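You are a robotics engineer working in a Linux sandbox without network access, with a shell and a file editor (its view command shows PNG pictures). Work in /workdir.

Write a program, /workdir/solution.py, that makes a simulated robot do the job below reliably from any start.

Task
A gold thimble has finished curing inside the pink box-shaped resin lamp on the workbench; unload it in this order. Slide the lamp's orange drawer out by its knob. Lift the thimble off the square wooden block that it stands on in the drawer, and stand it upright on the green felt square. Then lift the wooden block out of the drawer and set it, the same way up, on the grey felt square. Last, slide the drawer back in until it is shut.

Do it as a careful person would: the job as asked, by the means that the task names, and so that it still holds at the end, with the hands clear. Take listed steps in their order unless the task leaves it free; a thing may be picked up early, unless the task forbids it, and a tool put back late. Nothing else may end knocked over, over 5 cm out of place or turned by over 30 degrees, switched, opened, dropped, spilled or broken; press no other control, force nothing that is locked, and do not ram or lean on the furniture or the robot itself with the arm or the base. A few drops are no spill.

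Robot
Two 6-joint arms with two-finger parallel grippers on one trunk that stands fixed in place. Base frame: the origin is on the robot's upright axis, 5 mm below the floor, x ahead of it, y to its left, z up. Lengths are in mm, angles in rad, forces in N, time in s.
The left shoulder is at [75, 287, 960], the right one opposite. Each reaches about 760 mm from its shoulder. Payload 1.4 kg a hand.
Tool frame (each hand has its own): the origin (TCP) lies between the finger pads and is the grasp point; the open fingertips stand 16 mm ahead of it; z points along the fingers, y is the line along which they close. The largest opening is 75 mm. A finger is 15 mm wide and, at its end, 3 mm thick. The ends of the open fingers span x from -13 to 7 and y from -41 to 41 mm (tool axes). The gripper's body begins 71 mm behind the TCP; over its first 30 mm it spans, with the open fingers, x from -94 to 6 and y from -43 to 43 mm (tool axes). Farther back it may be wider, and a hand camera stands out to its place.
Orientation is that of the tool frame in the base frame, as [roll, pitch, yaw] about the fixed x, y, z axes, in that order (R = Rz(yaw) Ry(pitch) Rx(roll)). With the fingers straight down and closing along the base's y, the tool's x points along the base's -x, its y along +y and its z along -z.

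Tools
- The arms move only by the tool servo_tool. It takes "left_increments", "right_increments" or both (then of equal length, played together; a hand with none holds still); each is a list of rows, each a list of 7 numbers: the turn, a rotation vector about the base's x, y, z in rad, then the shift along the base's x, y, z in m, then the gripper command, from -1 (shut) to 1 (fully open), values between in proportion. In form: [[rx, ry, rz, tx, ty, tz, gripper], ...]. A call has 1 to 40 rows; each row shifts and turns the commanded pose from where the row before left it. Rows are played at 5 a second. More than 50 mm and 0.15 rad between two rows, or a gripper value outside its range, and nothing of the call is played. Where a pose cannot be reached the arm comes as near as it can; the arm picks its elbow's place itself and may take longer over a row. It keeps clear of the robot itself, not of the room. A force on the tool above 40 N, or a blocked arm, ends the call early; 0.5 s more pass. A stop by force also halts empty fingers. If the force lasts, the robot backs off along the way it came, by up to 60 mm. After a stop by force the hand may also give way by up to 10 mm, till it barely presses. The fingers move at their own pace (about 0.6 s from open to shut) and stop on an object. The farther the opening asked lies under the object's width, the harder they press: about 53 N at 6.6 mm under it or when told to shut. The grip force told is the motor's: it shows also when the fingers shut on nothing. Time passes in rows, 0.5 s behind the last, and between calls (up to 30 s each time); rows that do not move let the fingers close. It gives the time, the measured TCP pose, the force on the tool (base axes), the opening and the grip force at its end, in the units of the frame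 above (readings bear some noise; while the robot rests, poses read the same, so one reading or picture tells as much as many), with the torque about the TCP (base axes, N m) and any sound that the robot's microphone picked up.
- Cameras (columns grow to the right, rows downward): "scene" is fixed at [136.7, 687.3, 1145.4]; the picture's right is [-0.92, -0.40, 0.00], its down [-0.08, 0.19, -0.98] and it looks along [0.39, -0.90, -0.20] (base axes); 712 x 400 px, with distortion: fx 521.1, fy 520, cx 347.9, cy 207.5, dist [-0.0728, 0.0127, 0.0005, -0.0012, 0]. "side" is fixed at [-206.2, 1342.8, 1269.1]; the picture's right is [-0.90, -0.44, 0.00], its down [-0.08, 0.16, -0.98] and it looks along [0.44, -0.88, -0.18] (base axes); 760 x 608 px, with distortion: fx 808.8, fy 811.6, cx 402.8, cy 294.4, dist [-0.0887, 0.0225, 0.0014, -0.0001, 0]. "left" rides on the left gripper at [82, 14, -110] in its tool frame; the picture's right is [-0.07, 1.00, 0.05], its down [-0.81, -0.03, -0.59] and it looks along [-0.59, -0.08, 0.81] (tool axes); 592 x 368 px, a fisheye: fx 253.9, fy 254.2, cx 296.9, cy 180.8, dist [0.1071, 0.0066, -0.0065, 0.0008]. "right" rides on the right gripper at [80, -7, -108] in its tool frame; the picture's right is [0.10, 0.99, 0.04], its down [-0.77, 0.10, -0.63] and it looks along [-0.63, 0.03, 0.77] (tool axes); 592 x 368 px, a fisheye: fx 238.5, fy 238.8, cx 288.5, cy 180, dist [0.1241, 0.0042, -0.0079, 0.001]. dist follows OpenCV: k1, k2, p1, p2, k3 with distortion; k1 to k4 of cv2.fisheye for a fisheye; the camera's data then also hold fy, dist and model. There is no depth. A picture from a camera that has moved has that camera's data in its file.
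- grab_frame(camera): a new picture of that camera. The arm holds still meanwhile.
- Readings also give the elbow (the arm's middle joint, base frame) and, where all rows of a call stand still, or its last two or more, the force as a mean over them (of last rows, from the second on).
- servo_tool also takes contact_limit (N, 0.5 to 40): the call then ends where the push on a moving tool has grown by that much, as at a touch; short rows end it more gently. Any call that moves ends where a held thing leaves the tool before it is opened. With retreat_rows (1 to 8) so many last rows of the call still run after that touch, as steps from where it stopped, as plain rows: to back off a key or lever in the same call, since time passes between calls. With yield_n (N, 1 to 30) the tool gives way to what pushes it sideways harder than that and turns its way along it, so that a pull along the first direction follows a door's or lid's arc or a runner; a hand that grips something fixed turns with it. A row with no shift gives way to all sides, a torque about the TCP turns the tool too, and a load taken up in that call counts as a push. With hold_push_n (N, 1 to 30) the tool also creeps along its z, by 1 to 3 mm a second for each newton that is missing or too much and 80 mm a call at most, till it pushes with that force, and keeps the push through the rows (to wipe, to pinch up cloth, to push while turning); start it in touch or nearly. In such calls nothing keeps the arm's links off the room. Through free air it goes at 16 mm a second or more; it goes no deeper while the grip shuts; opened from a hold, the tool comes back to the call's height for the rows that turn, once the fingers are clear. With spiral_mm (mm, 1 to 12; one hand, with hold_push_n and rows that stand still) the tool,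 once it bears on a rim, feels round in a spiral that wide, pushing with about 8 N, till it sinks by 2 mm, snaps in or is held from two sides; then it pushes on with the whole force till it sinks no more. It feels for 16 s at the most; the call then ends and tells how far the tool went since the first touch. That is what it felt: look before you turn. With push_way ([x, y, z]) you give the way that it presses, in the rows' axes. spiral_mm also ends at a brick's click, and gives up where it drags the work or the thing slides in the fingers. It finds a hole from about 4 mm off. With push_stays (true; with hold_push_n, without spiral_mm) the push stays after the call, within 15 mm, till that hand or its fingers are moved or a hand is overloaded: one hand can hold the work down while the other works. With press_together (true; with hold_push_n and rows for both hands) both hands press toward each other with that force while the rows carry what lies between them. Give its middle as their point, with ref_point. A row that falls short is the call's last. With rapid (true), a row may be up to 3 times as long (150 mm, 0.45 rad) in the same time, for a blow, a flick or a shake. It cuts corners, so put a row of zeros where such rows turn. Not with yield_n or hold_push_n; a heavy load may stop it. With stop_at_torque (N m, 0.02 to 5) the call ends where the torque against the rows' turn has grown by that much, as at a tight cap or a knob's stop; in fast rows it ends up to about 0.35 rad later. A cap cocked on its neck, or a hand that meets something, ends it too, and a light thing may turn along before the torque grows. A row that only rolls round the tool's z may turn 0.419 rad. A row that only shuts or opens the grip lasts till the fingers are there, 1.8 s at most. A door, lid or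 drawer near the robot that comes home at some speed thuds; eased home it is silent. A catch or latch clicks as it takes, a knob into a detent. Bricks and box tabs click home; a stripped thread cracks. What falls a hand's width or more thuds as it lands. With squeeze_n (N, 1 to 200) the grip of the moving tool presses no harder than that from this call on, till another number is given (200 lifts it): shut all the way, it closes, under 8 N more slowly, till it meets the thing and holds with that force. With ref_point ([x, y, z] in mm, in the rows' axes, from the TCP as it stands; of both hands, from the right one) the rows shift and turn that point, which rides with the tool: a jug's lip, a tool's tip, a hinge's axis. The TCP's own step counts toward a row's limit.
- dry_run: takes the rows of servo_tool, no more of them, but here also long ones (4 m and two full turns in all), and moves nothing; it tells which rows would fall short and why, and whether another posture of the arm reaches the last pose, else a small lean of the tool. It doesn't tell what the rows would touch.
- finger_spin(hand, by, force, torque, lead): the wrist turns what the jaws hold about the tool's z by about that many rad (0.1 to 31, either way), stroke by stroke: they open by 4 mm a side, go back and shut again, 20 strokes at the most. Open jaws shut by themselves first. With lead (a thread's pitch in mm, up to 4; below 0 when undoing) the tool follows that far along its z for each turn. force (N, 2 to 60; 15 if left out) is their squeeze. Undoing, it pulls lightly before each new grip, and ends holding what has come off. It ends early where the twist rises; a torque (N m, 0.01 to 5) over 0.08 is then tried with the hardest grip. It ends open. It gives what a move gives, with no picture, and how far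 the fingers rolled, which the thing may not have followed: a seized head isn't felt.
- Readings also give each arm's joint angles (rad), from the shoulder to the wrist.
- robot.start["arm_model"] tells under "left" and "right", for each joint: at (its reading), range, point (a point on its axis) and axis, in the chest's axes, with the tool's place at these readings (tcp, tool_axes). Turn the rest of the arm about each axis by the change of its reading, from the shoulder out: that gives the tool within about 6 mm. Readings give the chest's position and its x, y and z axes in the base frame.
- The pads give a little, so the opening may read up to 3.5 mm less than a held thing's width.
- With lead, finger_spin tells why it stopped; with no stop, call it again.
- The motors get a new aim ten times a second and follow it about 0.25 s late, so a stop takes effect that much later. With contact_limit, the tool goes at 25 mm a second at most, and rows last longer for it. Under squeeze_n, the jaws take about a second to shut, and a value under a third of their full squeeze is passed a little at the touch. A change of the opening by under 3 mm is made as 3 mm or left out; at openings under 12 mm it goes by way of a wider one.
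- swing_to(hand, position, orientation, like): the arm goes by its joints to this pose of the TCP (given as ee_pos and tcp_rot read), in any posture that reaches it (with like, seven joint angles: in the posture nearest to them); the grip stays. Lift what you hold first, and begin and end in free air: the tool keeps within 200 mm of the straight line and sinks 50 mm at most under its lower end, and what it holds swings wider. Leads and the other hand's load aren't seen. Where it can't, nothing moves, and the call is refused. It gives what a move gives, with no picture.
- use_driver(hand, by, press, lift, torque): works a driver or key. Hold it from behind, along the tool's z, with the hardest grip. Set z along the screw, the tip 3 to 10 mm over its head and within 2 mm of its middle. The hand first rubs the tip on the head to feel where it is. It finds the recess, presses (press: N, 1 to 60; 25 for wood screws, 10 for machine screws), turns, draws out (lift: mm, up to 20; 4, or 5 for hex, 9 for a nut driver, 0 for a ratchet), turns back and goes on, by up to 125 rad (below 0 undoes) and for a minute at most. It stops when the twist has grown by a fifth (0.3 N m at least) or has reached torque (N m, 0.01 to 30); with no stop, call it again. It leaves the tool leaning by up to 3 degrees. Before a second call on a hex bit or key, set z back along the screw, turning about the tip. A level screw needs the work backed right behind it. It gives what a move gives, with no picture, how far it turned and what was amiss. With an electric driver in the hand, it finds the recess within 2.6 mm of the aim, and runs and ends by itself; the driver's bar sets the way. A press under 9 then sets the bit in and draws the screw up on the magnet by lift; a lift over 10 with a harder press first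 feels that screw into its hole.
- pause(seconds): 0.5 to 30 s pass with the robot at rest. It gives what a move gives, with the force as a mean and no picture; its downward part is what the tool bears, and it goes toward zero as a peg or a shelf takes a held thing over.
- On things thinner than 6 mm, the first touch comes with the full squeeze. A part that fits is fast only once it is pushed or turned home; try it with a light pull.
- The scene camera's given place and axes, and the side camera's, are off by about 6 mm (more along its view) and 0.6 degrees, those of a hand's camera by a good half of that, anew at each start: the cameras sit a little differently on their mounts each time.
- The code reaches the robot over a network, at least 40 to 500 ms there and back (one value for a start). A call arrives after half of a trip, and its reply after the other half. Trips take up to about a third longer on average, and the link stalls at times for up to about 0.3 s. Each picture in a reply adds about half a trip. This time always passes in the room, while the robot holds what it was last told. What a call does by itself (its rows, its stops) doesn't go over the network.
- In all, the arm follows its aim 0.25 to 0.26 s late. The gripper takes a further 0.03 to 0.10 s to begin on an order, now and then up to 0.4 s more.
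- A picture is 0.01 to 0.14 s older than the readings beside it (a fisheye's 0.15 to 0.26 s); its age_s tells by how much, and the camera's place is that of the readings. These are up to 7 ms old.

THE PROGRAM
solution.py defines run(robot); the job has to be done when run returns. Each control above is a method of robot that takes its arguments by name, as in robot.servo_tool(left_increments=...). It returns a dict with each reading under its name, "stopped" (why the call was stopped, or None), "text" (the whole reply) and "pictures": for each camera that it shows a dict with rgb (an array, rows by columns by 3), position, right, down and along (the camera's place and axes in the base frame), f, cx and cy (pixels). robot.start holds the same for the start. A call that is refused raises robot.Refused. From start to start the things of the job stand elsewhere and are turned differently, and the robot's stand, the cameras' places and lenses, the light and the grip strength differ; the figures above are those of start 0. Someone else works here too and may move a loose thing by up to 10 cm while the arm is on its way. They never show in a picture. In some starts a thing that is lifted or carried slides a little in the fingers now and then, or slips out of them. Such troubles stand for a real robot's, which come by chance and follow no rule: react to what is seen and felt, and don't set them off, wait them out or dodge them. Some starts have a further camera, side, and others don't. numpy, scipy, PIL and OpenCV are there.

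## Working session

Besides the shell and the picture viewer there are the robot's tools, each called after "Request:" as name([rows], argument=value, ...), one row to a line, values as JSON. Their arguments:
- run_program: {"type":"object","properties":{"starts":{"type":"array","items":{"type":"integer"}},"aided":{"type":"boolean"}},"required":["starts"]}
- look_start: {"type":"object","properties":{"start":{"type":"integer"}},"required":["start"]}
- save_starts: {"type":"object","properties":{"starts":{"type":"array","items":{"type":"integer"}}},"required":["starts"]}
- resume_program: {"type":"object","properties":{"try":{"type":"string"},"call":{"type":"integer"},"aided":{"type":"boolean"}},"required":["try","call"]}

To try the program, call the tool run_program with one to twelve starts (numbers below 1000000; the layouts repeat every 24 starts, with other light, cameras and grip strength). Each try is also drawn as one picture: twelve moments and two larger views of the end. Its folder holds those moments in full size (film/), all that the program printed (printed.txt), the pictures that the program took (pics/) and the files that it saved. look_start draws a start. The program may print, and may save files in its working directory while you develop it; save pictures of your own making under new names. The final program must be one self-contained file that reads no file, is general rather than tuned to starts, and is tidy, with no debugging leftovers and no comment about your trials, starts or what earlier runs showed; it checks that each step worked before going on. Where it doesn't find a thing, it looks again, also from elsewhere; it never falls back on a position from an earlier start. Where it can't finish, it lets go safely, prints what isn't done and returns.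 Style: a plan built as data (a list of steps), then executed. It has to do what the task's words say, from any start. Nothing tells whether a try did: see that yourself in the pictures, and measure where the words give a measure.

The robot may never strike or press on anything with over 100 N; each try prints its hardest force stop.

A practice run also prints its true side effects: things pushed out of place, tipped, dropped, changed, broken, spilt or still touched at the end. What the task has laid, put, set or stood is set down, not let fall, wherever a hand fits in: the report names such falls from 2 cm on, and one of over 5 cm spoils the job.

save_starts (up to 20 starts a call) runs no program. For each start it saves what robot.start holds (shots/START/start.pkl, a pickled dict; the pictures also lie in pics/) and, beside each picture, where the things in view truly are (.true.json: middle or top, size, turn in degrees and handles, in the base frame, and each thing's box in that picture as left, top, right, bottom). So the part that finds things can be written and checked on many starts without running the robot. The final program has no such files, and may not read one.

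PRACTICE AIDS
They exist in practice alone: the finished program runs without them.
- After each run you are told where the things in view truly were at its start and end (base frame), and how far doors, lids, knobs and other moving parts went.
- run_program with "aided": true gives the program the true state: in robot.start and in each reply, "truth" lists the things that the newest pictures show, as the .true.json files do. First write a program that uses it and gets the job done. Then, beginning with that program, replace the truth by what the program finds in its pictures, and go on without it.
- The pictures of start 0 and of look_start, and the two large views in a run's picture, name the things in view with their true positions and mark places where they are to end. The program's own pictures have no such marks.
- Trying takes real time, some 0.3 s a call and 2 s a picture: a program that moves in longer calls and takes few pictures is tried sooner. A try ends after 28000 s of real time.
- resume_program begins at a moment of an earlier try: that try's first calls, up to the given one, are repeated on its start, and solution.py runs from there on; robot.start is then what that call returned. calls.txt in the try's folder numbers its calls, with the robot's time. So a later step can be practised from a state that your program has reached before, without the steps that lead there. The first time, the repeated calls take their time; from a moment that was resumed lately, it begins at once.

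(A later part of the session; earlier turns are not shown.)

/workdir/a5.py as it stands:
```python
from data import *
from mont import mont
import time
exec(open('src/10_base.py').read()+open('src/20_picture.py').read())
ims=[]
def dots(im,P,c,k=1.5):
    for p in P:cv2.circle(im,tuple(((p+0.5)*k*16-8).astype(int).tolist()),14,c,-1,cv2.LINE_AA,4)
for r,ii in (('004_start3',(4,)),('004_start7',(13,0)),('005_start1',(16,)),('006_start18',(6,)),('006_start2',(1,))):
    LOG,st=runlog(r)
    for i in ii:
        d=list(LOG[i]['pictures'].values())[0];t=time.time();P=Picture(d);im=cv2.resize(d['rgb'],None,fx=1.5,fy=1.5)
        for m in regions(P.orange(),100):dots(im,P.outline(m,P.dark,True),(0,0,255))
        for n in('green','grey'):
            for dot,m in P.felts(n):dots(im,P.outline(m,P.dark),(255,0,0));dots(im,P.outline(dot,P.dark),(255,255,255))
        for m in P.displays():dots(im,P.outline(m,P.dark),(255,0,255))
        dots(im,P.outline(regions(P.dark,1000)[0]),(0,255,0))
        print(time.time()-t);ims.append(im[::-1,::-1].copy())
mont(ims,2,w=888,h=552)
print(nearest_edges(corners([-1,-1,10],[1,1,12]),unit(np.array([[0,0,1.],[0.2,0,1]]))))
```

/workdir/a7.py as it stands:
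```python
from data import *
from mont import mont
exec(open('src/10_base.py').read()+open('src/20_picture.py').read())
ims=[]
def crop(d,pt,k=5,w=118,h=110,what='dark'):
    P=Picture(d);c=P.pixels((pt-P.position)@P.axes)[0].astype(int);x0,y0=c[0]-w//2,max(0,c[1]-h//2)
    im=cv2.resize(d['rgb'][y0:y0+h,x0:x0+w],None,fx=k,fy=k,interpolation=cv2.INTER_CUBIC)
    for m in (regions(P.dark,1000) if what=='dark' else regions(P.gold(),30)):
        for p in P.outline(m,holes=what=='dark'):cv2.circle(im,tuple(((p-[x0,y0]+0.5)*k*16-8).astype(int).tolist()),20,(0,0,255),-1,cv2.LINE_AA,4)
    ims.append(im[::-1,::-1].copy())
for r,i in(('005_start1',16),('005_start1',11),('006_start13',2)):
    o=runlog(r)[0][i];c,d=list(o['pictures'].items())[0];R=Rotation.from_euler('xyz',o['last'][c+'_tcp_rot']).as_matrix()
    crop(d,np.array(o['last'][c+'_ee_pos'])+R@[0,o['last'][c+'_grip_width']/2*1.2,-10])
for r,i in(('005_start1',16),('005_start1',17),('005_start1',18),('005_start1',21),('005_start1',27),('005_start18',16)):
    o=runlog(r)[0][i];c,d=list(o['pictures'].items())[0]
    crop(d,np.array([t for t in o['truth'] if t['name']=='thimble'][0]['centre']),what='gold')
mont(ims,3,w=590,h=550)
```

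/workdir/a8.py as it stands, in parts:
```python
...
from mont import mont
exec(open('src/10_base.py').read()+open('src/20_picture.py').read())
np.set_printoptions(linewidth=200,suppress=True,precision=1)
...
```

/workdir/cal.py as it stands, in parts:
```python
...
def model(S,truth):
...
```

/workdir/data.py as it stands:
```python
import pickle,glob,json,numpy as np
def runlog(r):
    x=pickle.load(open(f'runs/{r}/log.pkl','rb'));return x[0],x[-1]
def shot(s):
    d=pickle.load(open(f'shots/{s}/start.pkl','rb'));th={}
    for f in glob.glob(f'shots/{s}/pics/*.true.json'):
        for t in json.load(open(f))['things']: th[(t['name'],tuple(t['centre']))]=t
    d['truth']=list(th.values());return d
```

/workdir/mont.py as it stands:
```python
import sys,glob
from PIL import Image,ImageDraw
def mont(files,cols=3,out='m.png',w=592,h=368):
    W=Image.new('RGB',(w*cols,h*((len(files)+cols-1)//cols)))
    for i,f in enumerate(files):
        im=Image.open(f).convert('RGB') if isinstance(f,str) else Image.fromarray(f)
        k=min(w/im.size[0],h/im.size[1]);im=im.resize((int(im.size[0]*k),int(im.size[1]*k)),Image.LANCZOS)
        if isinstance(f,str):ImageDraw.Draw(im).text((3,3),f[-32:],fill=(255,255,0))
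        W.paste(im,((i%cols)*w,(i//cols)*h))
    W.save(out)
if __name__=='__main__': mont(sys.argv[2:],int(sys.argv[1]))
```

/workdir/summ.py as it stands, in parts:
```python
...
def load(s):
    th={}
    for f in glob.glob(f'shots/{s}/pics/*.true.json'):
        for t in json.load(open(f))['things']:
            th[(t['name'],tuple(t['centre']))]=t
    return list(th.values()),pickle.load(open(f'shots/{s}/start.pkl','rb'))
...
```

```bash
cd /workdir && mkdir -p old && cp src/10_base.py src/20_picture.py old/ && sed -i "s#src/10_base.py#old/10_base.py#; s#src/20_picture.py#old/20_picture.py#" cal.py a5.py a7.py a8.py
cat > src/10_base.py <<'E'
import cv2
import numpy as np
from scipy.ndimage import gaussian_filter1d, map_coordinates
from scipy.spatial.transform import Rotation

X, Y, Z = np.eye(3)
DEG = np.pi / 180


class Failed(Exception):
    """A step did not come about."""


# ---------------------------------------------------------------- geometry

def turn(vector):
    """Rotation matrix of a rotation vector."""
    return cv2.Rodrigues(np.asarray(vector, float))[0]


def turn_between(start, end):
    """Rotation vector, in base axes, that leads from one orientation to another."""
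    return Rotation.from_matrix(end @ start.T).as_rotvec()


def unit(vectors):
    return vectors / (np.linalg.norm(vectors, axis=-1, keepdims=True) + 1e-12)


def heading(vector):
    return np.arctan2(vector[1], vector[0]) / DEG


def hand_axes(pitch, yaw):
    """Tool axes with the fingers raised by pitch from straight down, pointing along yaw (degrees)."""
    return turn(Z * yaw * DEG) @ turn(-Y * pitch * DEG) @ np.diag([-1.0, 1.0, -1.0])


class Pose:
    """A frame; `@` chains it with another frame or applies it to points."""

    def __init__(self, position=(0, 0, 0), axes=np.eye(3)):
        self.position, self.axes = np.asarray(position, float), axes

    def __matmul__(self, other):
        if isinstance(other, Pose):
            return Pose(self @ other.position, self.axes @ other.axes)
        return np.asarray(other) @ self.axes.T + self.position

    def inverse(self):
        return Pose(-self.position @ self.axes, self.axes.T)

    def moved(self, shift):
        return Pose(self.position + shift, self.axes)

    def toward(self, other, share):
        return Pose(self.position + share * (other.position - self.position),
                    turn(share * turn_between(self.axes, other.axes)) @ self.axes)


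def corners(low, high):
    return np.array([[x, y, z] for x in (low[0], high[0]) for y in (low[1], high[1])
                     for z in (low[2], high[2])], float)


def lathe(profile, count=20):
    """Points of a body that is round about z, from (radius, height) pairs."""
    angles = np.arange(count) * 2 * np.pi / count
    return np.vstack([np.c_[r * np.cos(angles), r * np.sin(angles), np.full(count, h)] for r, h in profile])


def silhouette(points):
    """Indices of the points, given in a camera's axes, that go round a convex body's outline."""
    ahead = unit(unit(points).sum(0))
    side = unit(np.cross(ahead, Y))
    flat = points @ np.c_[side, np.cross(ahead, side)] / np.maximum(points @ ahead, 1)[:, None]
    return cv2.convexHull((flat * 1000).astype(np.float32), clockwise=True, returnPoints=False)[:, 0]


E
cat > src/15_shapes.py <<'E'
# ---------------------------------------------------------------- shapes (mm)

class Shape:
    """Convex parts whose outlines bound a colour region; the last `holes` of them lie outside it."""

    def __init__(self, *parts, holes=0):
        self.points = np.vstack(parts)
        self.parts = np.split(np.arange(len(self.points)), np.cumsum([len(part) for part in parts])[:-1])
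        self.senses = [1] * (len(parts) - holes) + [-1] * holes

    def edges(self, seen):
        """Start and end indices of the outline's edges, for the points as a camera sees them."""
        loops = [part[silhouette(seen[part])][::sense] for part, sense in zip(self.parts, self.senses)]
        return np.concatenate(loops), np.concatenate([np.roll(loop, -1) for loop in loops])


# The lamp's frame lies on the bench under the shut drawer's knob, x into the lamp, y to the left.
# The drawer's frame slides with the knob. Every other thing's frame is the middle of its foot.
TRAVEL = 105
KNOB = np.array([1.4, 0, 34.3])
NEST = np.array([76, 0, 13.0])
FRONT_PLATE = ([21.5, -71.2, 8.2], [23.7, 71.2, 58.4])
HOUSING = ([25, -91, 0], [187, 91, 90])
BLOCK = ([-25, -25, 0], [25, 25, 24])
FELT_TOP = 6
FINGERTIP = np.array([6.0, 0, 16])
FINGER_OUTLINE = np.array([[-34.1, 0, -21.6], [-6.7, 0, 14.8], [4.9, 0, 16], [5.8, 2.6, 16],
                           [6.3, 7.3, -12.2], [6.3, 14.3, -29]])
ARC = np.c_[np.cos(np.arange(-75, 76, 25) * DEG), np.sin(np.arange(-75, 76, 25) * DEG)]
FELT = Shape(corners([-39, -39, 0], [39, 39, 4]), lathe(ARC[3:] * (17.9, 4.8) + (0, 4)))
SHAPES = {
    "drawer": Shape(corners(*FRONT_PLATE), lathe(ARC * (11.1, 6.2))[:, [2, 0, 1]] + KNOB, holes=1),
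    "lamp": Shape(corners([26.2, 27, 67.9], [26.3, 58, 82.9])),
    "green felt": FELT,
    "grey felt": FELT,
    "thimble": Shape(lathe([(9.3, 0), (9.5, 1.5), (6.9, 18.5), (4.5, 20.8), (1.5, 22.4)])),
    "block": Shape(corners(*BLOCK)),
}


def fingers(opening):
    sides = [(FINGER_OUTLINE + Y * opening / 2) * (1, side, 1) for side in (1, -1)]
    return Shape(*[line[i:i + 2] for line in sides for i in range(len(line) - 1)])


E
cat > src/20_picture.py <<'E'
# ---------------------------------------------------------------- pictures

def grown(mask, by):
    kernel = cv2.getStructuringElement(cv2.MORPH_ELLIPSE, (2 * by + 1, 2 * by + 1))
    return cv2.dilate(mask.view(np.uint8), kernel).view(bool)


def regions(mask, least, most=12):
    """The largest connected parts of a mask."""
    _, labels, stats, _ = cv2.connectedComponentsWithStats(mask.view(np.uint8), connectivity=4)
    areas = stats[1:, cv2.CC_STAT_AREA]
    return [labels == i + 1 for i in np.argsort(-areas)[:most] if areas[i] >= least]


class Picture:
    """A frame of a hand's fisheye camera. It gives outlines: rays to edge points with their outward ways."""

    def __init__(self, data, tool):
        axes = Rotation.from_matrix(np.array([data["right"], data["down"], data["along"]], float).T).as_matrix()
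        self.mount = tool.inverse() @ Pose(data["position"], axes)
        self.lens = np.array([[data["f"], 0, data["cx"]], [0, data["fy"], data["cy"]], [0, 0, 1]], float)
        self.dist = np.array(data["dist"], float)
        self.rgb = cv2.GaussianBlur(np.asarray(data["rgb"], np.float32), (0, 0), 0.7)
        self.light = self.rgb.mean(2)
        logs = np.log(self.rgb + 6)
        red, yellow = logs[..., 0] - logs[..., 1], logs[..., 1] - logs[..., 2]
        pale = (self.light > 80) & (self.light < 245) & (abs(red) < 0.25) & (abs(yellow) < 0.2)
        white = (np.median(red[pale]), np.median(yellow[pale])) if pale.any() else (0, 0)
        self.red, self.yellow = red - white[0], yellow - white[1]
        self.wood = (self.light > 30) & (abs(self.red - 0.165) < 0.215) & (abs(self.yellow - 0.5) < 0.3)
        self.bright = np.median(self.light[self.wood]) if self.wood.any() else 130.0
        self.dark = (self.light < 0.5 * self.bright) & (abs(self.red - 0.08) < 0.3) & (abs(self.yellow - 0.15) < 0.35)
        self.orange = (self.red > 0.38) & (self.yellow > 0.1) & (self.red + self.yellow > 0.75)
        self.gold = (self.yellow > 0.8) & (self.red > -0.1) & (self.red < 0.42)

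    def pixels(self, points):
        """Pixels of points that are given in the camera's axes."""
        off = np.hypot(points[:, 0], points[:, 1]) + 1e-9
        angle = np.arctan2(off, points[:, 2])
        radius = angle * np.polyval(np.r_[self.dist[::-1], 1], np.minimum(angle, 1.4) ** 2)
        return points[:, :2] * (radius / off)[:, None] @ self.lens[:2, :2] + self.lens[:2, 2]

    def rays(self, pixels):
        """Unit rays, in the camera's axes, through pixels."""
        flat = cv2.fisheye.undistortPoints(pixels.reshape(-1, 1, 2), self.lens, self.dist).reshape(-1, 2)
        return unit(np.c_[flat, np.ones(len(flat))])

    def covered(self, points):
        """Mask of what a convex body, given in the camera's axes, covers."""
        mask = np.zeros(self.light.shape, np.uint8)
        loop = points[silhouette(points)]
        rim = np.vstack([loop + share * (np.roll(loop, 1, 0) - loop) for share in (0, 0.25, 0.5, 0.75)])
        if rim[:, 2].min() > 0:
            cv2.fillConvexPoly(mask, cv2.convexHull(self.pixels(rim).round().astype(np.int32)), 1)
        return mask.view(bool)

    def outline(self, mask, hidden, holes=False, channels=(0, 1, 2)):
        """Sub-pixel outline of a region, without the points next to something that may hide it."""
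        found = [np.zeros((0, 2, 3))]
        steps = np.arange(-3, 3.01, 0.5)
        mode = cv2.RETR_LIST if holes else cv2.RETR_EXTERNAL
        for contour in cv2.findContours(mask.astype(np.uint8), mode, cv2.CHAIN_APPROX_NONE)[0]:
            if len(contour) < 14:
                continue
            points = gaussian_filter1d(contour[:, 0].astype(float), 1.5, axis=0, mode="wrap")
            along = unit(np.roll(points, -1, 0) - np.roll(points, 1, 0))[::2]
            points, outward = points[::2], np.c_[-along[:, 1], along[:, 0]]
            probes = (points[:, None] + outward[:, None] * steps[:, None]).transpose(2, 0, 1)[::-1]
            colour = np.stack([map_coordinates(self.rgb[..., c], probes, order=1, mode="nearest")
                               for c in channels], -1)
            change = colour[:, -1] - colour[:, 0]
            slope = np.maximum(np.einsum("psc,pc->ps", np.diff(colour, axis=1), unit(change)), 0) ** 3
            shift = slope @ (steps[1:] - 0.25) / (slope.sum(1) + 1e-9)
            keep = (np.sqrt((change ** 2).mean(1)) > 8) & (abs(shift) < 2.2)
            keep &= (points > 3).all(1) & (points + 4 < mask.shape[::-1]).all(1)
            keep &= map_coordinates(hidden.view(np.uint8), probes[:, :, -1], order=0, mode="nearest") == 0
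            points = points + outward * shift[:, None]
            rays = self.rays(points)
            found.append(np.stack([rays, unit(self.rays(points + outward) - rays)], 1)[keep])
        return np.vstack(found)

    def felts(self, name):
        """Outlines that may be the green or the grey felt: a coloured dot ringed by that cloth."""
        if name == "green felt":
            dots, cloth, dimmest = self.gold, (self.red < -0.2) & (self.yellow > 0.15), 0.2
        else:
            dots = (self.red > 0.5) & (self.yellow < -0.12)
            cloth, dimmest = (abs(self.red) < 0.2) & (abs(self.yellow) < 0.17), 0.42
        for dot in regions(dots, 30):
            ring = grown(dot, 4) & ~grown(dot, 2)
            if cloth[ring].mean() < 0.4:
                continue
            level = np.median(self.light[ring & cloth])
            whole = cloth & (self.light > 0.55 * level) & (self.light < 1.5 * level) | grown(dot, 2)
            for region in regions(whole, 40):
                if level > dimmest * self.bright and region[dot].any():
                    yield np.vstack([self.outline(region, self.dark), self.outline(dot, self.dark)])

    def displays(self, near):
        """Outlines that may be the lamp's display: a cyan digit on black."""
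        for digit in regions(near & (self.red < -0.2) & (self.yellow < 0.02) & (self.light > 0.6 * self.bright), 6, 3):
            whole = (self.light < 0.55 * self.bright) & (self.red + self.yellow < -0.12) | grown(digit, 2)
            for region in regions(whole & near, 2 * digit.sum()):
                if region[digit].any():
                    yield self.outline(region, self.dark)

    def drawers(self):
        """Outlines that may be the drawer's orange front, which a finger may cut in two."""
        for region in regions(self.orange, 200, 4):
            joined = [part for part in regions(self.orange, 60) if (part & grown(region, 25)).any()]
            yield self.outline(np.any(joined, 0), self.dark, holes=True)


E
cat > src/30_arm.py <<'E'
# ---------------------------------------------------------------- arms

FRICTION_LAG = np.array([4, 12, 12, 9, 6, 4]) * 1e-3    # rad by which a moving joint trails its command
STIFFNESS = np.array([80, 80, 80, 10, 10, 10]) * 1e3    # N mm per rad
LEAST_ELBOW_BEND = 0.58
WIDE_OPEN = 75


class Chain:
    """Kinematics of one arm."""

    def __init__(self, model, chest):
        self.used = [i for i, (low, high) in enumerate(model["range"]) if high > low]
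        self.rest, self.limits = np.array(model["at"])[self.used], np.array(model["range"])[self.used].T
        self.points = chest @ np.array(model["point"])[self.used]
        self.axes = unit(np.array(model["axis"])[self.used]) @ chest.axes.T
        self.tool = chest @ Pose(model["tcp"], Rotation.from_matrix(np.array(model["tool_axes"]).T).as_matrix())

    def links(self, joints):
        """The tool's pose, and each joint's place and axis."""
        link, points, axes = Pose(), [], []
        for point, axis, angle in zip(self.points, self.axes, joints - self.rest):
            points.append(link @ point)
            axes.append(link.axes @ axis)
            spin = turn(axis * angle)
            link = link @ Pose(point - spin @ point, spin)
        return link @ self.tool, np.array(points), np.array(axes)

    def pose(self, joints):
        return self.links(joints)[0]

    def solve(self, goal, joints=(0, 0.8, 1.2, 0.5, 1.57, 0)):
        """Joint angles that come nearest to a pose, and whether they reach it."""
        for _ in range(25):
            tool, points, axes = self.links(joints)
            miss = np.r_[goal.position - tool.position, 200 * turn_between(tool.axes, goal.axes)]
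            if np.linalg.norm(miss) < 0.05:
                break
            slopes = np.c_[np.cross(axes, tool.position - points), 200 * axes]
            change = slopes @ np.linalg.solve(slopes.T @ slopes + 25 * np.eye(6), miss)
            joints = np.clip(joints + change * min(1, 0.4 / abs(change).max()), *self.limits)
        return joints, np.linalg.norm(miss) < 0.5

    def reaches(self, goal):
        """Whether a pose can be reached with some room to spare."""
        joints, reached = self.solve(goal)
        return reached and joints[2] > LEAST_ELBOW_BEND and abs(joints - self.limits).min() > 0.08


class Arm:
    """One arm as its motors read it. Its commands lead the soft joints by their friction and load."""

    def __init__(self, robot, name, readings):
        self.robot, self.name, self.readings = robot, name, readings
        self.side = 1 if name == "left" else -1
        chest = Pose(readings["chest position"], np.array(readings["chest axes"], float).T)
        self.chain = Chain(readings["arm_model"][name], chest)
        self.lag, self.strain = np.zeros(6), np.zeros(6)
        self.asked_opening = WIDE_OPEN

    def read(self, what):
        return np.array(self.readings[f"{self.name}_{what}"], float)

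    def pose(self):
        return Pose(self.read("ee_pos"), Rotation.from_euler("xyz", self.read("tcp_rot")).as_matrix())

    def joints(self):
        return self.chain.solve(self.pose(), self.read("joint angles")[self.chain.used])[0]

    def play(self, commands, **options):
        """Shift the command through a series of joint angles; tells whether that ran to its end."""
        poses = [self.chain.pose(joints) for joints in commands]
        grip = 2 * self.asked_opening / WIDE_OPEN - 1
        rows = [np.r_[turn_between(a.axes, b.axes), (b.position - a.position) / 1000, grip].tolist()
                for a, b in zip(poses, poses[1:])]
        for first in range(0, len(rows), 40):
            reply = self.robot.servo_tool(**{f"{self.name}_increments": rows[first:first + 40]}, **options)
            self.readings.update(reply)
            if reply["stopped"]:
                return False
        return True

    def move(self, goals, stride):
        """Go in straight lines through poses, `stride` mm a row."""
        start, joints = self.pose(), self.joints()
        commands = [joints + self.lag]
        for goal in goals:
            length = max(np.linalg.norm(goal.position - start.position),
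                         300 * np.linalg.norm(turn_between(start.axes, goal.axes)))
            for share in np.linspace(0, 1, int(length / stride) + 2)[1:]:
                onward = self.chain.solve(start.toward(goal, share), joints)[0]
                self.lag = np.clip(self.lag + 4 * (onward - joints), -FRICTION_LAG, FRICTION_LAG)
                joints = onward
                commands.append(joints + self.lag)
            start = goal
        return self.play(commands)

    def press(self, force):
        """Let the fingertips, where they rest, bear on something with this force."""
        joints = self.joints()
        tool, points, axes = self.chain.links(joints)
        if not self.strain.any():
            self.pressed_from = joints + self.lag
        strain = np.cross(axes, tool @ FINGERTIP - points) @ force / STIFFNESS
        count = int(abs(strain - self.strain).sum() / 0.07) + 2
        commands, self.strain = self.pressed_from + np.linspace(self.strain, strain, count), strain
        return self.play(commands)

    def grip(self, opening, **options):
        """Open or shut the fingers; gives the opening that they come to."""
        self.asked_opening = opening
        self.play([self.joints()] * 6, **options)
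        return float(self.read("grip_width"))


E
cat > src/40_scene.py <<'E'
# ---------------------------------------------------------------- where things are

PIXEL = 1 / 250    # rad


class Belief:
    """A Gaussian over named groups of numbers (mm and degrees)."""

    def __init__(self, slots, mean, spread):
        self.slots, self.mean, self.spread = slots, mean, spread

    @classmethod
    def of(cls, deviations):
        ends = np.cumsum([len(values) for values in deviations.values()])
        slots = dict(zip(deviations, np.split(np.arange(ends[-1]), ends[:-1])))
        return cls(slots, np.zeros(ends[-1]), np.diag(np.concatenate(list(deviations.values())) ** 2.0))

    def __getitem__(self, name):
        return self.mean[self.slots[name]]

    def at(self, mean):
        return Belief(self.slots, mean, self.spread)

    def reset(self, name, values, deviations):
        """This belief with one group set anew."""
        slot, mean, spread = self.slots[name], self.mean.copy(), self.spread.copy()
        spread[slot] = spread[:, slot] = 0
        mean[slot], spread[slot, slot] = values, np.square(deviations)
        return Belief(self.slots, mean, spread)

    def loosened(self, name, deviations):
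        """This belief with one group less certain."""
        slot, spread = self.slots[name], self.spread.copy()
        spread[slot, slot] += np.square(deviations)
        return Belief(self.slots, self.mean, spread)


def edge_misses(shape, points, slopes, outline):
    """Pair outline points with a shape's edges: their offsets and distances in pixels, and the offsets' slopes."""
    first, second = shape.edges(points)
    rays, outward = outline[:, 0], outline[:, 1]
    normals = np.cross(points[first], points[second])
    lengths = np.linalg.norm(normals, axis=1) + 1e-9
    normals /= lengths[:, None]
    offsets = rays @ normals.T
    beyond = np.maximum(rays @ np.cross(unit(points[first]), normals).T,
                        rays @ np.cross(normals, unit(points[second])).T).clip(0)
    gaps, skew = np.hypot(offsets, beyond) / PIXEL, 1 - outward @ normals.T
    edge = (gaps + 60 * (skew - 0.15).clip(0)).argmin(1)
    pairs = np.arange(len(rays)), edge
    rows = (np.einsum("spc,pc->ps", slopes[:, first[edge]], np.cross(points[second[edge]], rays))
            + np.einsum("spc,pc->ps", slopes[:, second[edge]], np.cross(rays, points[first[edge]])))
    return offsets[pairs] / PIXEL, gaps[pairs], rows / lengths[edge, None] / PIXEL


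def fit(prior, groups, shape, seen, outline):
    """Kalman update that lays a shape on an outline. `seen` gives its points in the camera's axes for a belief.

    Returns the new belief, how many outline points agree with it, and how surprising it is.
    """
    free = np.concatenate([prior.slots[name] for name in groups])
    firmness = np.linalg.inv(prior.spread[np.ix_(free, free)])
    carry = prior.spread[:, free] @ firmness
    change = np.zeros(len(free))
    for tolerances in ((30, 20), (12, 8, 5), (4, 3, 2), (1.5, 1.5, 1.5)):
        base, mean = change, prior.mean + carry @ change
        points = seen(prior.at(mean))
        slopes = np.array([(seen(prior.at(mean + 0.01 * nudge)) - points) / 0.01 for nudge in np.eye(len(mean))[free]])
        for tolerance in tolerances:
            offsets, gaps, rows = edge_misses(shape, points + np.tensordot(change - base, slopes, 1), slopes, outline)
            weights = 1 / (1 + (gaps / tolerance) ** 2) ** 2 / (tolerance * max(1.5, len(outline) / 50))
            total = firmness + rows.T @ (rows * weights[:, None])
            change = change - np.linalg.solve(total, firmness @ change + rows.T @ (weights * offsets))
    spread = prior.spread + carry @ (np.linalg.inv(total) - prior.spread[np.ix_(free, free)]) @ carry.T
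    belief = Belief(prior.slots, prior.mean + carry @ change, (spread + spread.T) / 2)
    return belief, int((gaps < 1.3).sum()), change @ firmness @ change


class Scene:
    """Where the things are, and how far each hand and its camera are off their readings."""

    PLAY = [0.12, 0.12, 0.12, 0.25, 0.35, 0.35]
    ANYWHERE = [150, 150, 40]

    def __init__(self, robot, arms):
        self.robot, self.arms = robot, arms
        deviations = {"bench": [40], "lamp": self.ANYWHERE, "slide": [10], "green felt": self.ANYWHERE,
                      "grey felt": self.ANYWHERE, "block": [2, 2, 0.5, 0.1, 0.1, 2],
                      "thimble": [6, 6, 0.5, 0.1, 0.1, 0.1], "thimble size": [6, 6]}
        for name in arms:
            deviations.update({f"{name} joints": [1, 2.5, 2.5, 2.5, 2.5, 3.5], f"{name} sag": [1, 1, 1],
                               f"{name} play": self.PLAY, f"{name} mount": [3, 2.5, 3, 0.35, 0.35, 0.35]})
        self.belief = Belief.of(deviations)
        self.belief.mean[self.belief.slots["bench"]] = robot.start["chest position"][2] - 100
        self.belief.mean[self.belief.slots["block"][:3]] = NEST
        self.belief.mean[self.belief.slots["thimble"][:3]] = NEST + Z * BLOCK[1][2]
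        self.carrier = {"thimble": "drawer", "block": "drawer"}
        self.found = set()
        self.looked_from = {name: arm.joints() for name, arm in arms.items()}

    @property
    def slide(self):
        return self.belief["slide"][0]

    def joint_error(self, arm, joints, belief):
        points = arm.chain.links(joints)[1]
        levers = np.linalg.norm((points[5] - points[1:4])[:, :2], axis=1) / 300
        sag = np.r_[0, belief[f"{arm.name} sag"] * levers, 0, 0]
        return (belief[f"{arm.name} joints"] + belief[f"{arm.name} play"] + sag) * DEG

    def reading_for(self, arm, goal):
        """What the arm has to read for its hand to be truly at this pose."""
        joints = arm.chain.solve(goal)[0]
        return arm.chain.pose(joints - self.joint_error(arm, joints - self.joint_error(arm, joints, self.belief), self.belief))

    def pose(self, name, belief=None, joints=None):
        """The frame of a thing or a hand."""
        belief = belief or self.belief
        if name in self.arms:
            arm = self.arms[name]
            joints = arm.joints() if joints is None else joints
            return arm.chain.pose(joints + self.joint_error(arm, joints, belief))
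        if name == "bench":
            return Pose(Z * belief["bench"])
        if name == "drawer":
            return self.pose("lamp", belief) @ Pose(-X * belief["slide"])
        values = belief[name]
        if name in self.carrier:
            return self.pose(self.carrier[name], belief, joints) @ Pose(values[:3], turn(values[3:] * DEG))
        return Pose(np.r_[values[:2], belief["bench"]], turn(Z * values[2] * DEG))

    def groups(self, name):
        """The groups of the belief that the frame of a thing or a hand hangs on."""
        if name in self.arms:
            return [f"{name} {part}" for part in ("joints", "sag", "play", "mount")]
        if name in self.carrier:
            return [name, "thimble size"] + self.groups(self.carrier[name])
        return ["bench", "lamp", "slide"] if name == "drawer" else ["bench", name]

    def look(self, arm):
        """Take a picture with a hand's camera and learn from it; gives the names of the things seen."""
        view = View(self, arm, Picture(self.robot.grab_frame(camera=arm.name)["pictures"][arm.name], arm.pose()))
        travel = abs(view.joints - self.looked_from[arm.name])
        self.looked_from[arm.name] = view.joints
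        self.belief = self.belief.reset(f"{arm.name} play", 0, self.PLAY)
        self.belief = self.belief.loosened(f"{arm.name} joints", 0.3 * np.sqrt(travel))
        return view.learn()


class View:
    """One picture's evidence about the scene."""

    def __init__(self, scene, arm, picture):
        self.scene, self.arm, self.picture, self.joints = scene, arm, picture, arm.joints()

    def mount(self, belief):
        error, mount = belief[f"{self.arm.name} mount"], self.picture.mount
        return Pose(mount.position + error[:3], turn(error[3:] * DEG) @ mount.axes)

    def camera(self, belief):
        return self.scene.pose(self.arm.name, belief, self.joints) @ self.mount(belief)

    def seen(self, name, belief, points=None):
        """Points of a thing in the camera's axes."""
        points = SHAPES[name].points if points is None else points
        if name == "thimble":
            points = points * (1 + belief["thimble size"][[0, 0, 1]] / 100)
        return self.camera(belief).inverse() @ self.scene.pose(name, belief, self.joints) @ points

    def around(self, name, margin):
        """Mask of the picture within a margin (mm) of where a thing should be."""
        points = SHAPES[name].points
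        box = corners(points.min(0) - margin, points.max(0) + margin)
        return self.picture.covered(self.seen(name, self.scene.belief, box))

    def match(self, name, outline, prior=None, least=20, share=0.5):
        """Take an outline for this thing if it fits, and learn from it."""
        if len(outline) < least:
            return False
        groups = dict.fromkeys(self.scene.groups(self.arm.name) + self.scene.groups(name))
        belief, agreeing, surprise = fit(prior or self.scene.belief, groups, SHAPES[name],
                                         lambda belief: self.seen(name, belief), outline)
        good = agreeing >= max(least, share * len(outline)) and surprise < 45
        if good:
            self.scene.belief = belief
        return good

    def spot(self, outline, height):
        """Where an outline's middle is if it is at this height over the bench; None if that is out of the work area."""
        camera = self.camera(self.scene.belief)
        ray = camera.axes @ outline[:, 0].sum(0)
        if ray[2] < 0:
            spot = camera.position + ray * (self.scene.belief["bench"][0] + height - camera.position[2]) / ray[2]
            if 250 < spot[0] < 850 and abs(spot[1]) < 480:
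                return spot
        return None

    def locate(self, name, group, outlines, height):
        """Find a thing that stands on the bench: where it was, or else wherever it is now."""
        scene, outlines = self.scene, list(outlines)
        if name in scene.found and any(self.match(name, outline) for outline in outlines):
            return True
        for outline in outlines:
            spot = self.spot(outline, height)
            if spot is not None:
                start = scene.belief[group] + np.r_[(spot - scene.pose(name).position)[:2], 0]
                if self.match(name, outline, scene.belief.reset(group, start, scene.ANYWHERE), 40, 0.6):
                    return True
        return False

    def learn_mount(self):
        """Correct the camera's place on the hand by the outline of the empty fingers."""
        opening = self.arm.read("grip_width")
        if opening < 30 or self.arm.asked_opening < 30:
            return
        shape, scene = fingers(opening), self.scene
        points = self.mount(scene.belief).inverse() @ shape.points
        near = grown(np.any([self.picture.covered(half) for half in np.split(points, 2)], 0), 14)
        outline = self.picture.outline(self.picture.dark, ~near, holes=True)
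        if len(outline) > 60:
            belief, agreeing, surprise = fit(scene.belief, [f"{self.arm.name} mount"], shape,
                                             lambda belief: self.mount(belief).inverse() @ shape.points, outline)
            if agreeing > 90 and surprise < 45:
                scene.belief = belief

    def learn(self):
        scene, picture = self.scene, self.picture
        self.learn_mount()
        sighted = {"drawer": self.locate("drawer", "lamp", picture.drawers(), KNOB[2])}
        for name in ("green felt", "grey felt"):
            sighted[name] = self.locate(name, name, picture.felts(name), FELT_TOP)
        if sighted["drawer"]:
            outlines = picture.displays(self.around("lamp", 40))
            sighted["lamp"] = any(self.match("lamp", outline, least=12) for outline in outlines)
        hidden = picture.dark | grown(picture.orange, 3)
        for name, mask in (("thimble", picture.gold), ("block", picture.wood)):
            carrier = scene.carrier[name]
            if carrier == "drawer" and scene.slide < 60 or carrier in scene.arms and carrier != self.arm.name:
                continue
            near = self.around(name, 8)
            outlines = [picture.outline(region, hidden | ~near | picture.gold, channels=(2,) if name == "thimble" else (0, 1, 2))
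                        for region in regions(mask & near, 40, 1)]
            sighted[name] = any(self.match(name, outline, least=12) for outline in outlines)
        names = {name for name in sighted if sighted[name]}
        scene.found |= names
        return names


E
cat > off1.py <<'E'
import sys,time
from data import *
for f in sorted(glob.glob('src/[1-4]*.py')):exec(compile(open(f).read(),f,'exec'))
np.set_printoptions(linewidth=220,suppress=True,precision=1)
_fit=fit;F=[]
def fit(prior,groups,shape,seen,outline):
    r=_fit(prior,groups,shape,seen,outline);n=[k for k in SHAPES if SHAPES[k] is shape];n=list(groups)[-1] if shape is FELT else (n or ['fing'])[0]
    F.append(f"{n[:5]} {r[1]}/{len(outline)} s{r[2]:.0f}");return r
class R:
    def grab_frame(s,camera):return s.o
for run in sys.argv[1:]:
    LOG,st=runlog(run);r=R();r.start=st;rd=dict(st);arms={n:Arm(r,n,rd) for n in('left','right')};S=Scene(r,arms);print(run)
    for i,o in enumerate(LOG):
        c=list(o['pictures'])[0]
        if c not in arms:continue
        if 'held' in o['tag'] and 'knob' not in o['tag']:break
        rd.update(o['last']);r.o=o;F.clear();arms[c].asked_opening=rd[c+'_grip_width'];t=time.time()
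        if o['tag']=='pulled' and rd[c+'_grip_width']>10:
            d=(S.pose('lamp').inverse()@S.pose(c).position)[0];S.belief=S.belief.reset('slide',-d-4,20).loosened('lamp',[15,5,3])
        seen=S.look(arms[c]);T={t['name']:t for t in o['truth']};tr=T.get('resin lamp tray')
        if not tr:continue
        print(i,c[0],o['tag'][:12],'%.1fs'%(time.time()-t),'knob',S.pose('drawer')@(Z*35)-tr['handles'][0],'sl %.1f/%.1f'%(S.slide,tr['now']),'hand',S.pose(c).position-arms[c].pose().position,'|',', '.join(F))
        if 'thimble' in seen:print('      ',S.belief['thimble'][:3],S.belief['thimble size'],T['thimble']['size'],S.belief['block'])
E
python off1.py 005_start1 006_start18 004_start3
```

```text
005_start1
0 l survey 0.2s knob [-1.9  4.3  6.2] sl 0.0/0.0 hand [ 2.2 -0.6  5.2] | fing 152/229 s1, drawe 52/68 s0, green 52/52 s0, grey  126/127 s1, lamp 7/14 s0
1 r survey 0.3s knob [1.  1.1 8.2] sl -0.4/0.0 hand [1.  7.8 4.7] | fing 133/243 s1, drawe 60/69 s1, green 143/143 s1, grey  70/71 s0
2 l knob far 0.1s knob [4.4 1.3 3.7] sl -1.1/0.0 hand [ 2.3 -0.5  3.1] | fing 142/239 s0, drawe 162/167 s3, lamp 25/35 s0
3 l knob near 0.2s knob [5.4 0.6 2.4] sl -1.3/0.0 hand [3.7 0.4 2.3] | fing 140/216 s0, drawe 199/200 s1, lamp 20/54 s0, lamp 18/53 s0
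4 l knob at 0.1s knob [5.5 0.8 2.3] sl -1.1/0.0 hand [ 2.8 -1.7  2.3] | fing 127/207 s0, drawe 267/267 s2
5 l knob held 0.1s knob [6.  2.6 2. ] sl -1.1/-0.0 hand [ 3.6 -0.1  1.7] | drawe 240/243 s0
6 r knob held 0.3s knob [6.  2.5 2.6] sl -1.1/-0.0 hand [ 4.4  6.6 -0.3] | fing 114/266 s0, drawe 30/32 s0, green 143/143 s1, grey  69/70 s0
7 l pulled 0.1s knob [ 6.4 -2.2  5.4] sl 98.4/96.7 hand [ 4.5 -2.3  4.2] | drawe 177/179 s0, grey  55/55 s1
8 l pulled 0.2s knob [ 6.6 -3.2  5.7] sl 118.1/105.0 hand [ 4.7 -3.4  4.4] | drawe 172/177 s0, green 26/58 s2, green 37/58 s1, grey  107/107 s1
9 l open 0.3s knob [ 5.9 -0.1  6.2] sl 105.6/105.0 hand [ 2.6 -1.1  4.6] | fing 150/234 s0, drawe 205/216 s0, green 70/99 s5, grey  89/89 s5, lamp 25/32 s1, thimb 13/13 s1
       [72.9  0.6 36.9] [-1.7 -2.9] [20.0, 19.0, 22.0] [76.  0. 13.  0.  0.  0.]
10 l open 0.3s knob [6.6 0.1 7.5] sl 102.8/105.0 hand [ 2.3 -3.2  6.5] | fing 151/223 s0, drawe 170/231 s2, green 67/67 s0, lamp 24/30 s3, thimb 31/31 s0, block 37/49 s4
       [74.5  0.5 36.8] [-0.7 -3.5] [20.0, 19.0, 22.0] [73.   0.2 12.5  0.   0.  -0. ]
11 l open 0.3s knob [ 6.5 -0.   7.5] sl 102.9/105.0 hand [ 5.4 -0.6  6.9] | fing 152/221 s0, drawe 54/67 s1, green 54/54 s0, grey  127/127 s1, lamp 8/14 s0, thimb 16/17 s0, block 15/21 s0
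       [74.9  0.6 36.8] [-0.6 -4. ] [20.0, 19.0, 22.0] [73.5  0.3 12.5  0.   0.  -0. ]
12 r open 0.3s knob [6.5 0.4 7.7] sl 102.9/105.0 hand [5.1 3.4 4.8] | fing 135/248 s0, drawe 67/83 s0, green 144/144 s0, grey  71/71 s1, block 12/26 s0
15 r before 0.3s knob [6.5 0.6 7.8] sl 102.9/105.0 hand [5.3 3.5 4.8] | fing 133/257 s0, drawe 67/83 s0, green 144/144 s0, grey  69/70 s0, block 14/28 s0
16 r thimble far 0.3s knob [6.7 1.7 7.8] sl 103.2/105.0 hand [ 5.1 -2.   3.2] | fing 138/209 s0, drawe 193/239 s4, grey  120/123 s1, lamp 27/34 s1, thimb 30/30 s1, block 32/53 s2
       [74.9  0.3 36.7] [-0.4 -4.1] [20.0, 19.0, 22.0] [73.3 -0.  12.2  0.   0.   0.4]
17 r thimble near 0.3s knob [6.4 2.  8.2] sl 103.8/105.0 hand [ 6.1 -2.1  4.2] | fing 121/237 s0, drawe 248/302 s1, grey  96/100 s2, lamp 32/43 s1, thimb 41/41 s2, block 38/54 s1
       [75.2  0.1 36.5] [-0.4 -4.6] [20.0, 19.0, 22.0] [73.6 -0.2 12.   0.   0.   0.8]
18 r thimble at 0.3s knob [5.6 1.  8.8] sl 104.0/105.0 hand [ 4.3 -1.9  5.4] | fing 68/192 s0, drawe 307/428 s3, grey  71/72 s3, lamp 6/36 s1, thimb 12/16 s1
       [75.1 -0.1 36.6] [-0.1 -3.9] [20.0, 19.0, 22.0] [73.7 -0.3 12.   0.   0.   0.5]
19 l thimble at 0.2s knob [5.6 1.1 8.7] sl 104.0/105.0 hand [ 3.6 -0.3  7.4] | fing 116/221 s0, drawe 53/63 s0, green 45/45 s0, grey  127/127 s0
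006_start18
0 l survey 0.2s knob [ 2.9 -2.1  5.8] sl 0.1/0.0 hand [ 0.3 -0.8  0.1] | fing 140/196 s0, drawe 53/63 s0, green 57/59 s2, grey  119/119 s1, lamp 11/15 s0
1 r survey 0.3s knob [ 1.7 -3.   4. ] sl 0.5/0.0 hand [ 1.9 -2.2  3.7] | fing 133/180 s1, drawe 53/61 s1, green 109/109 s1, grey  43/48 s0, lamp 11/13 s0
2 l hold above 0.1s knob [-4.6 -0.9  5.3] sl -2.8/0.0 hand [-4.   3.5  0.6] | drawe 162/233 s1, lamp 25/38 s4
3 l hold 0.1s knob [-4.6 -0.9  5.3] sl -2.8/0.0 hand [-2.9  3.3  0.1] | drawe 94/285 s2, drawe 68/285 s2
4 r knob far 0.2s knob [-1.7  2.6  0.5] sl -2.8/0.0 hand [-4.7 -1.1 -0.7] | fing 38/121 s1, drawe 133/142 s2, green 166/168 s0, lamp 18/27 s0
5 r knob near 0.1s knob [-2.7  0.8  0.6] sl -2.8/0.0 hand [-6.   0.9 -0.8] | fing 99/188 s1, drawe 172/202 s2, lamp 8/16 s0
6 r knob at 0.1s knob [-3.3  1.4  0.5] sl -2.5/0.0 hand [-6.3  2.5 -1.2] | fing 120/229 s0, drawe 146/174 s1, lamp 15/27 s1
7 r knob held 0.2s knob [-3.2  2.6  0.6] sl -2.3/0.0 hand [-6.8  4.1 -0.6] | drawe 151/177 s1, lamp 0/17 s0, lamp 9/16 s0, lamp 14/27 s1
8 l knob held 0.1s knob [-3.2  2.6  0.6] sl -2.3/-0.0 hand [-1.9  7.8 -4.8] | drawe 86/295 s2, drawe 66/295 s2
10 r pulled 0.2s knob [-5.2  4.4  0.7] sl -0.1/0.1 hand [-7.1  2.5 -1.6] | drawe 155/191 s2, lamp 2/17 s1, lamp 11/17 s3, lamp 16/26 s3
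11 r pulled 0.2s knob [-6.1  4.1  0.8] sl 16.2/15.6 hand [-7.9  1.4 -1.9] | drawe 103/134 s2, lamp 4/16 s4, lamp 16/24 s6
12 r pulled 0.2s knob [-4.2  2.5  1.3] sl 47.7/47.3 hand [-5.7 -0.8 -0.8] | drawe 119/146 s0, grey  66/70 s3, lamp 18/19 s0
13 l pulled 0.0s knob [-4.2  2.5  1.3] sl 47.7/47.3 hand [-2.   8.5 -4. ] | 
14 r open 0.2s knob [-3.1  2.1  0.6] sl 48.3/47.3 hand [-6.8  2.4 -0.1] | fing 91/173 s0, drawe 121/128 s3, green 206/209 s0, grey  45/56 s1, lamp 21/27 s0
004_start3
0 l  0.1s knob [-631.    38.    66.8] sl 0.0/0.0 hand [ 5.5 -1.6  2.7] | fing 132/185 s1, green 43/69 s5, grey  45/94 s4
1 r  0.3s knob [-15.    3.   22.5] sl -1.2/0.0 hand [-7.7  2.3 22. ] | fing 133/186 s5, drawe 48/60 s5, green 54/139 s45, green 139/139 s7, grey  67/68 s1, lamp 12/14 s0
2 l  0.2s knob [-7.3 19.6 11.6] sl -2.3/0.0 hand [-13.4   1.7   6. ] | fing 150/228 s0, drawe 83/98 s16, green 113/142 s27, grey  157/157 s18
3 l  0.2s knob [-17.1   7.5  27.1] sl -2.4/0.0 hand [-24.5   2.   26.5] | fing 151/199 s1, drawe 95/118 s6, grey  79/79 s10, lamp 17/20 s0
4 l  0.2s knob [-13.8   6.9  27.8] sl -2.7/0.0 hand [-14.2   3.6  26. ] | fing 147/232 s0, drawe 122/124 s7, green 114/137 s6, grey  148/191 s1, lamp 13/18 s0
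5 l  0.1s knob [-13.4   7.4  26.7] sl -2.2/0.0 hand [-18.    3.6  25.7] | fing 148/185 s1, drawe 149/159 s4, lamp 23/27 s0
6 l  0.1s knob [-8.5  2.8 25.4] sl -2.4/0.0 hand [-9.8  1.3 23. ] | fing 142/230 s0, drawe 150/150 s10, grey  216/241 s3
7 l  0.2s knob [-5.  -0.3 20.9] sl -2.3/0.0 hand [-6.6 -3.7 19.4] | fing 138/208 s0, drawe 98/113 s7, grey  214/214 s2, lamp 20/23 s0
8 l  0.1s knob [-4.6 -0.1 20.2] sl -2.0/0.0 hand [-9.1 -0.4 18.7] | fing 146/182 s0, drawe 144/156 s1, lamp 21/24 s0
9 l  0.2s knob [-4.2 -1.2 19.9] sl -2.1/0.0 hand [-5.5 -0.9 16.8] | fing 130/206 s0, drawe 114/114 s1, green 158/165 s1, grey  186/188 s2, lamp 17/21 s0
10 l  0.2s knob [-2.6 -1.6 16.1] sl -2.1/0.0 hand [-6.9 -5.5 11.9] | fing 134/218 s0, green 69/69 s26, grey  0/83 s0, grey  83/83 s0
11 r  0.2s knob [-0.6 -2.6 11.5] sl -2.0/0.0 hand [-3.4 -1.9 17.2] | fing 129/170 s0, drawe 118/134 s5, grey  128/128 s4, lamp 14/20 s0
12 r  0.2s knob [ 1.3 -0.4 10.4] sl -2.0/0.0 hand [ 0.9  0.2 13.6] | fing 131/202 s1, drawe 100/112 s1, grey  159/160 s2, lamp 10/12 s0
13 r  0.2s knob [ 2.4  0.8 10.2] sl -2.0/0.0 hand [-0.7  2.7 13.2] | fing 139/206 s0, drawe 105/112 s1, grey  144/144 s0
14 r  0.2s knob [6.6 5.9 8.6] sl -1.6/0.0 hand [ 1.1  9.4 13.3] | fing 138/211 s0, drawe 193/195 s4, grey  187/187 s5, lamp 30/37 s0
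15 r  0.3s knob [8.  6.9 7.6] sl -1.6/0.0 hand [ 5.8  9.2 13.6] | fing 138/205 s0, drawe 109/127 s1, green 190/191 s4, grey  92/115 s0, lamp 13/16 s0
16 r  0.2s knob [8.3 7.1 7.5] sl -1.5/0.0 hand [ 3.5  6.3 13.5] | fing 137/160 s1, drawe 143/148 s3, grey  138/138 s0, lamp 19/24 s0
17 r  0.2s knob [8.3 7.2 7.6] sl -1.4/0.0 hand [ 1.4  8.1 13.6] | fing 131/163 s0, drawe 139/150 s0, lamp 19/22 s0
18 r  0.2s knob [8.3 7.  7.4] sl -1.4/0.0 hand [ 6.7  7.1 11.2] | fing 126/193 s0, drawe 58/72 s0, grey  114/143 s1
19 r  0.3s knob [8.7 6.4 6.1] sl -1.4/0.0 hand [9.  5.4 8.2] | fing 133/199 s0, drawe 45/57 s1, green 139/139 s4, grey  77/77 s0, lamp 10/13 s0
```

```bash
cd /workdir && cat > ovl.py <<'E'
# dev: overlay of fits; exec after the sources
_fit=fit;FITS=[]
def fit(prior,groups,shape,seen,outline):
    r=_fit(prior,groups,shape,seen,outline);n=[k for k in SHAPES if SHAPES[k] is shape];n=list(groups)[-1] if shape is FELT else (n or ['fing'])[0]
    pts=seen(r[0]);FITS.append((f"{n[:5]} {r[1]}/{len(outline)} s{r[2]:.0f}",shape,pts,outline));return r
def overlay(data,text=''):
    P=Picture(data,Pose());k=2;im=cv2.resize(data['rgb'],None,fx=k,fy=k,interpolation=cv2.INTER_CUBIC);px=lambda p:((P.pixels(p)+.5)*k*16-8).clip(-1e5,1e5).astype(np.int32)
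    for _,shape,pts,o in FITS:
        for a,b in zip(*shape.edges(pts)):cv2.polylines(im,[px(np.linspace(pts[a],pts[b],8))],False,(255,255,255),1,cv2.LINE_AA,4)
        g=edge_misses(shape,pts,pts[None],o)[1]
        for p,e in zip(px(o[:,0]),g):cv2.circle(im,tuple(p.tolist()),20,(0,0,255) if e<1.3 else (255,0,255),-1,cv2.LINE_AA,4)
    im=im[::-1,::-1].copy();cv2.putText(im,text,(8,24),0,0.8,(0,255,255),2);return im
E
python - <<'E'
s=open('off1.py').read()
a=s.index('_fit=fit');b=s.index('class R:')
s=s[:a]+"exec(open('ovl.py').read());F=FITS;import os;os.makedirs('ov',exist_ok=True)\n"+s[b:]
s=s.replace("', '.join(F))","', '.join(f[0] for f in F));cv2.imwrite(f'ov/{run}_{i}.jpg',overlay(o['pictures'][c],f'{run} {i}')[...,::-1])")
open('off1.py','w').write(s)
E
python off1.py 005_start1 006_start18 004_start3 >/dev/null; python -c "
from mont import mont
mont(['ov/'+x+'.jpg' for x in '005_start1_3 005_start1_10 005_start1_18 006_start18_2 006_start18_4 004_start3_0'.split()],2,w=1000,h=622)"
```

```text
(no output)
```

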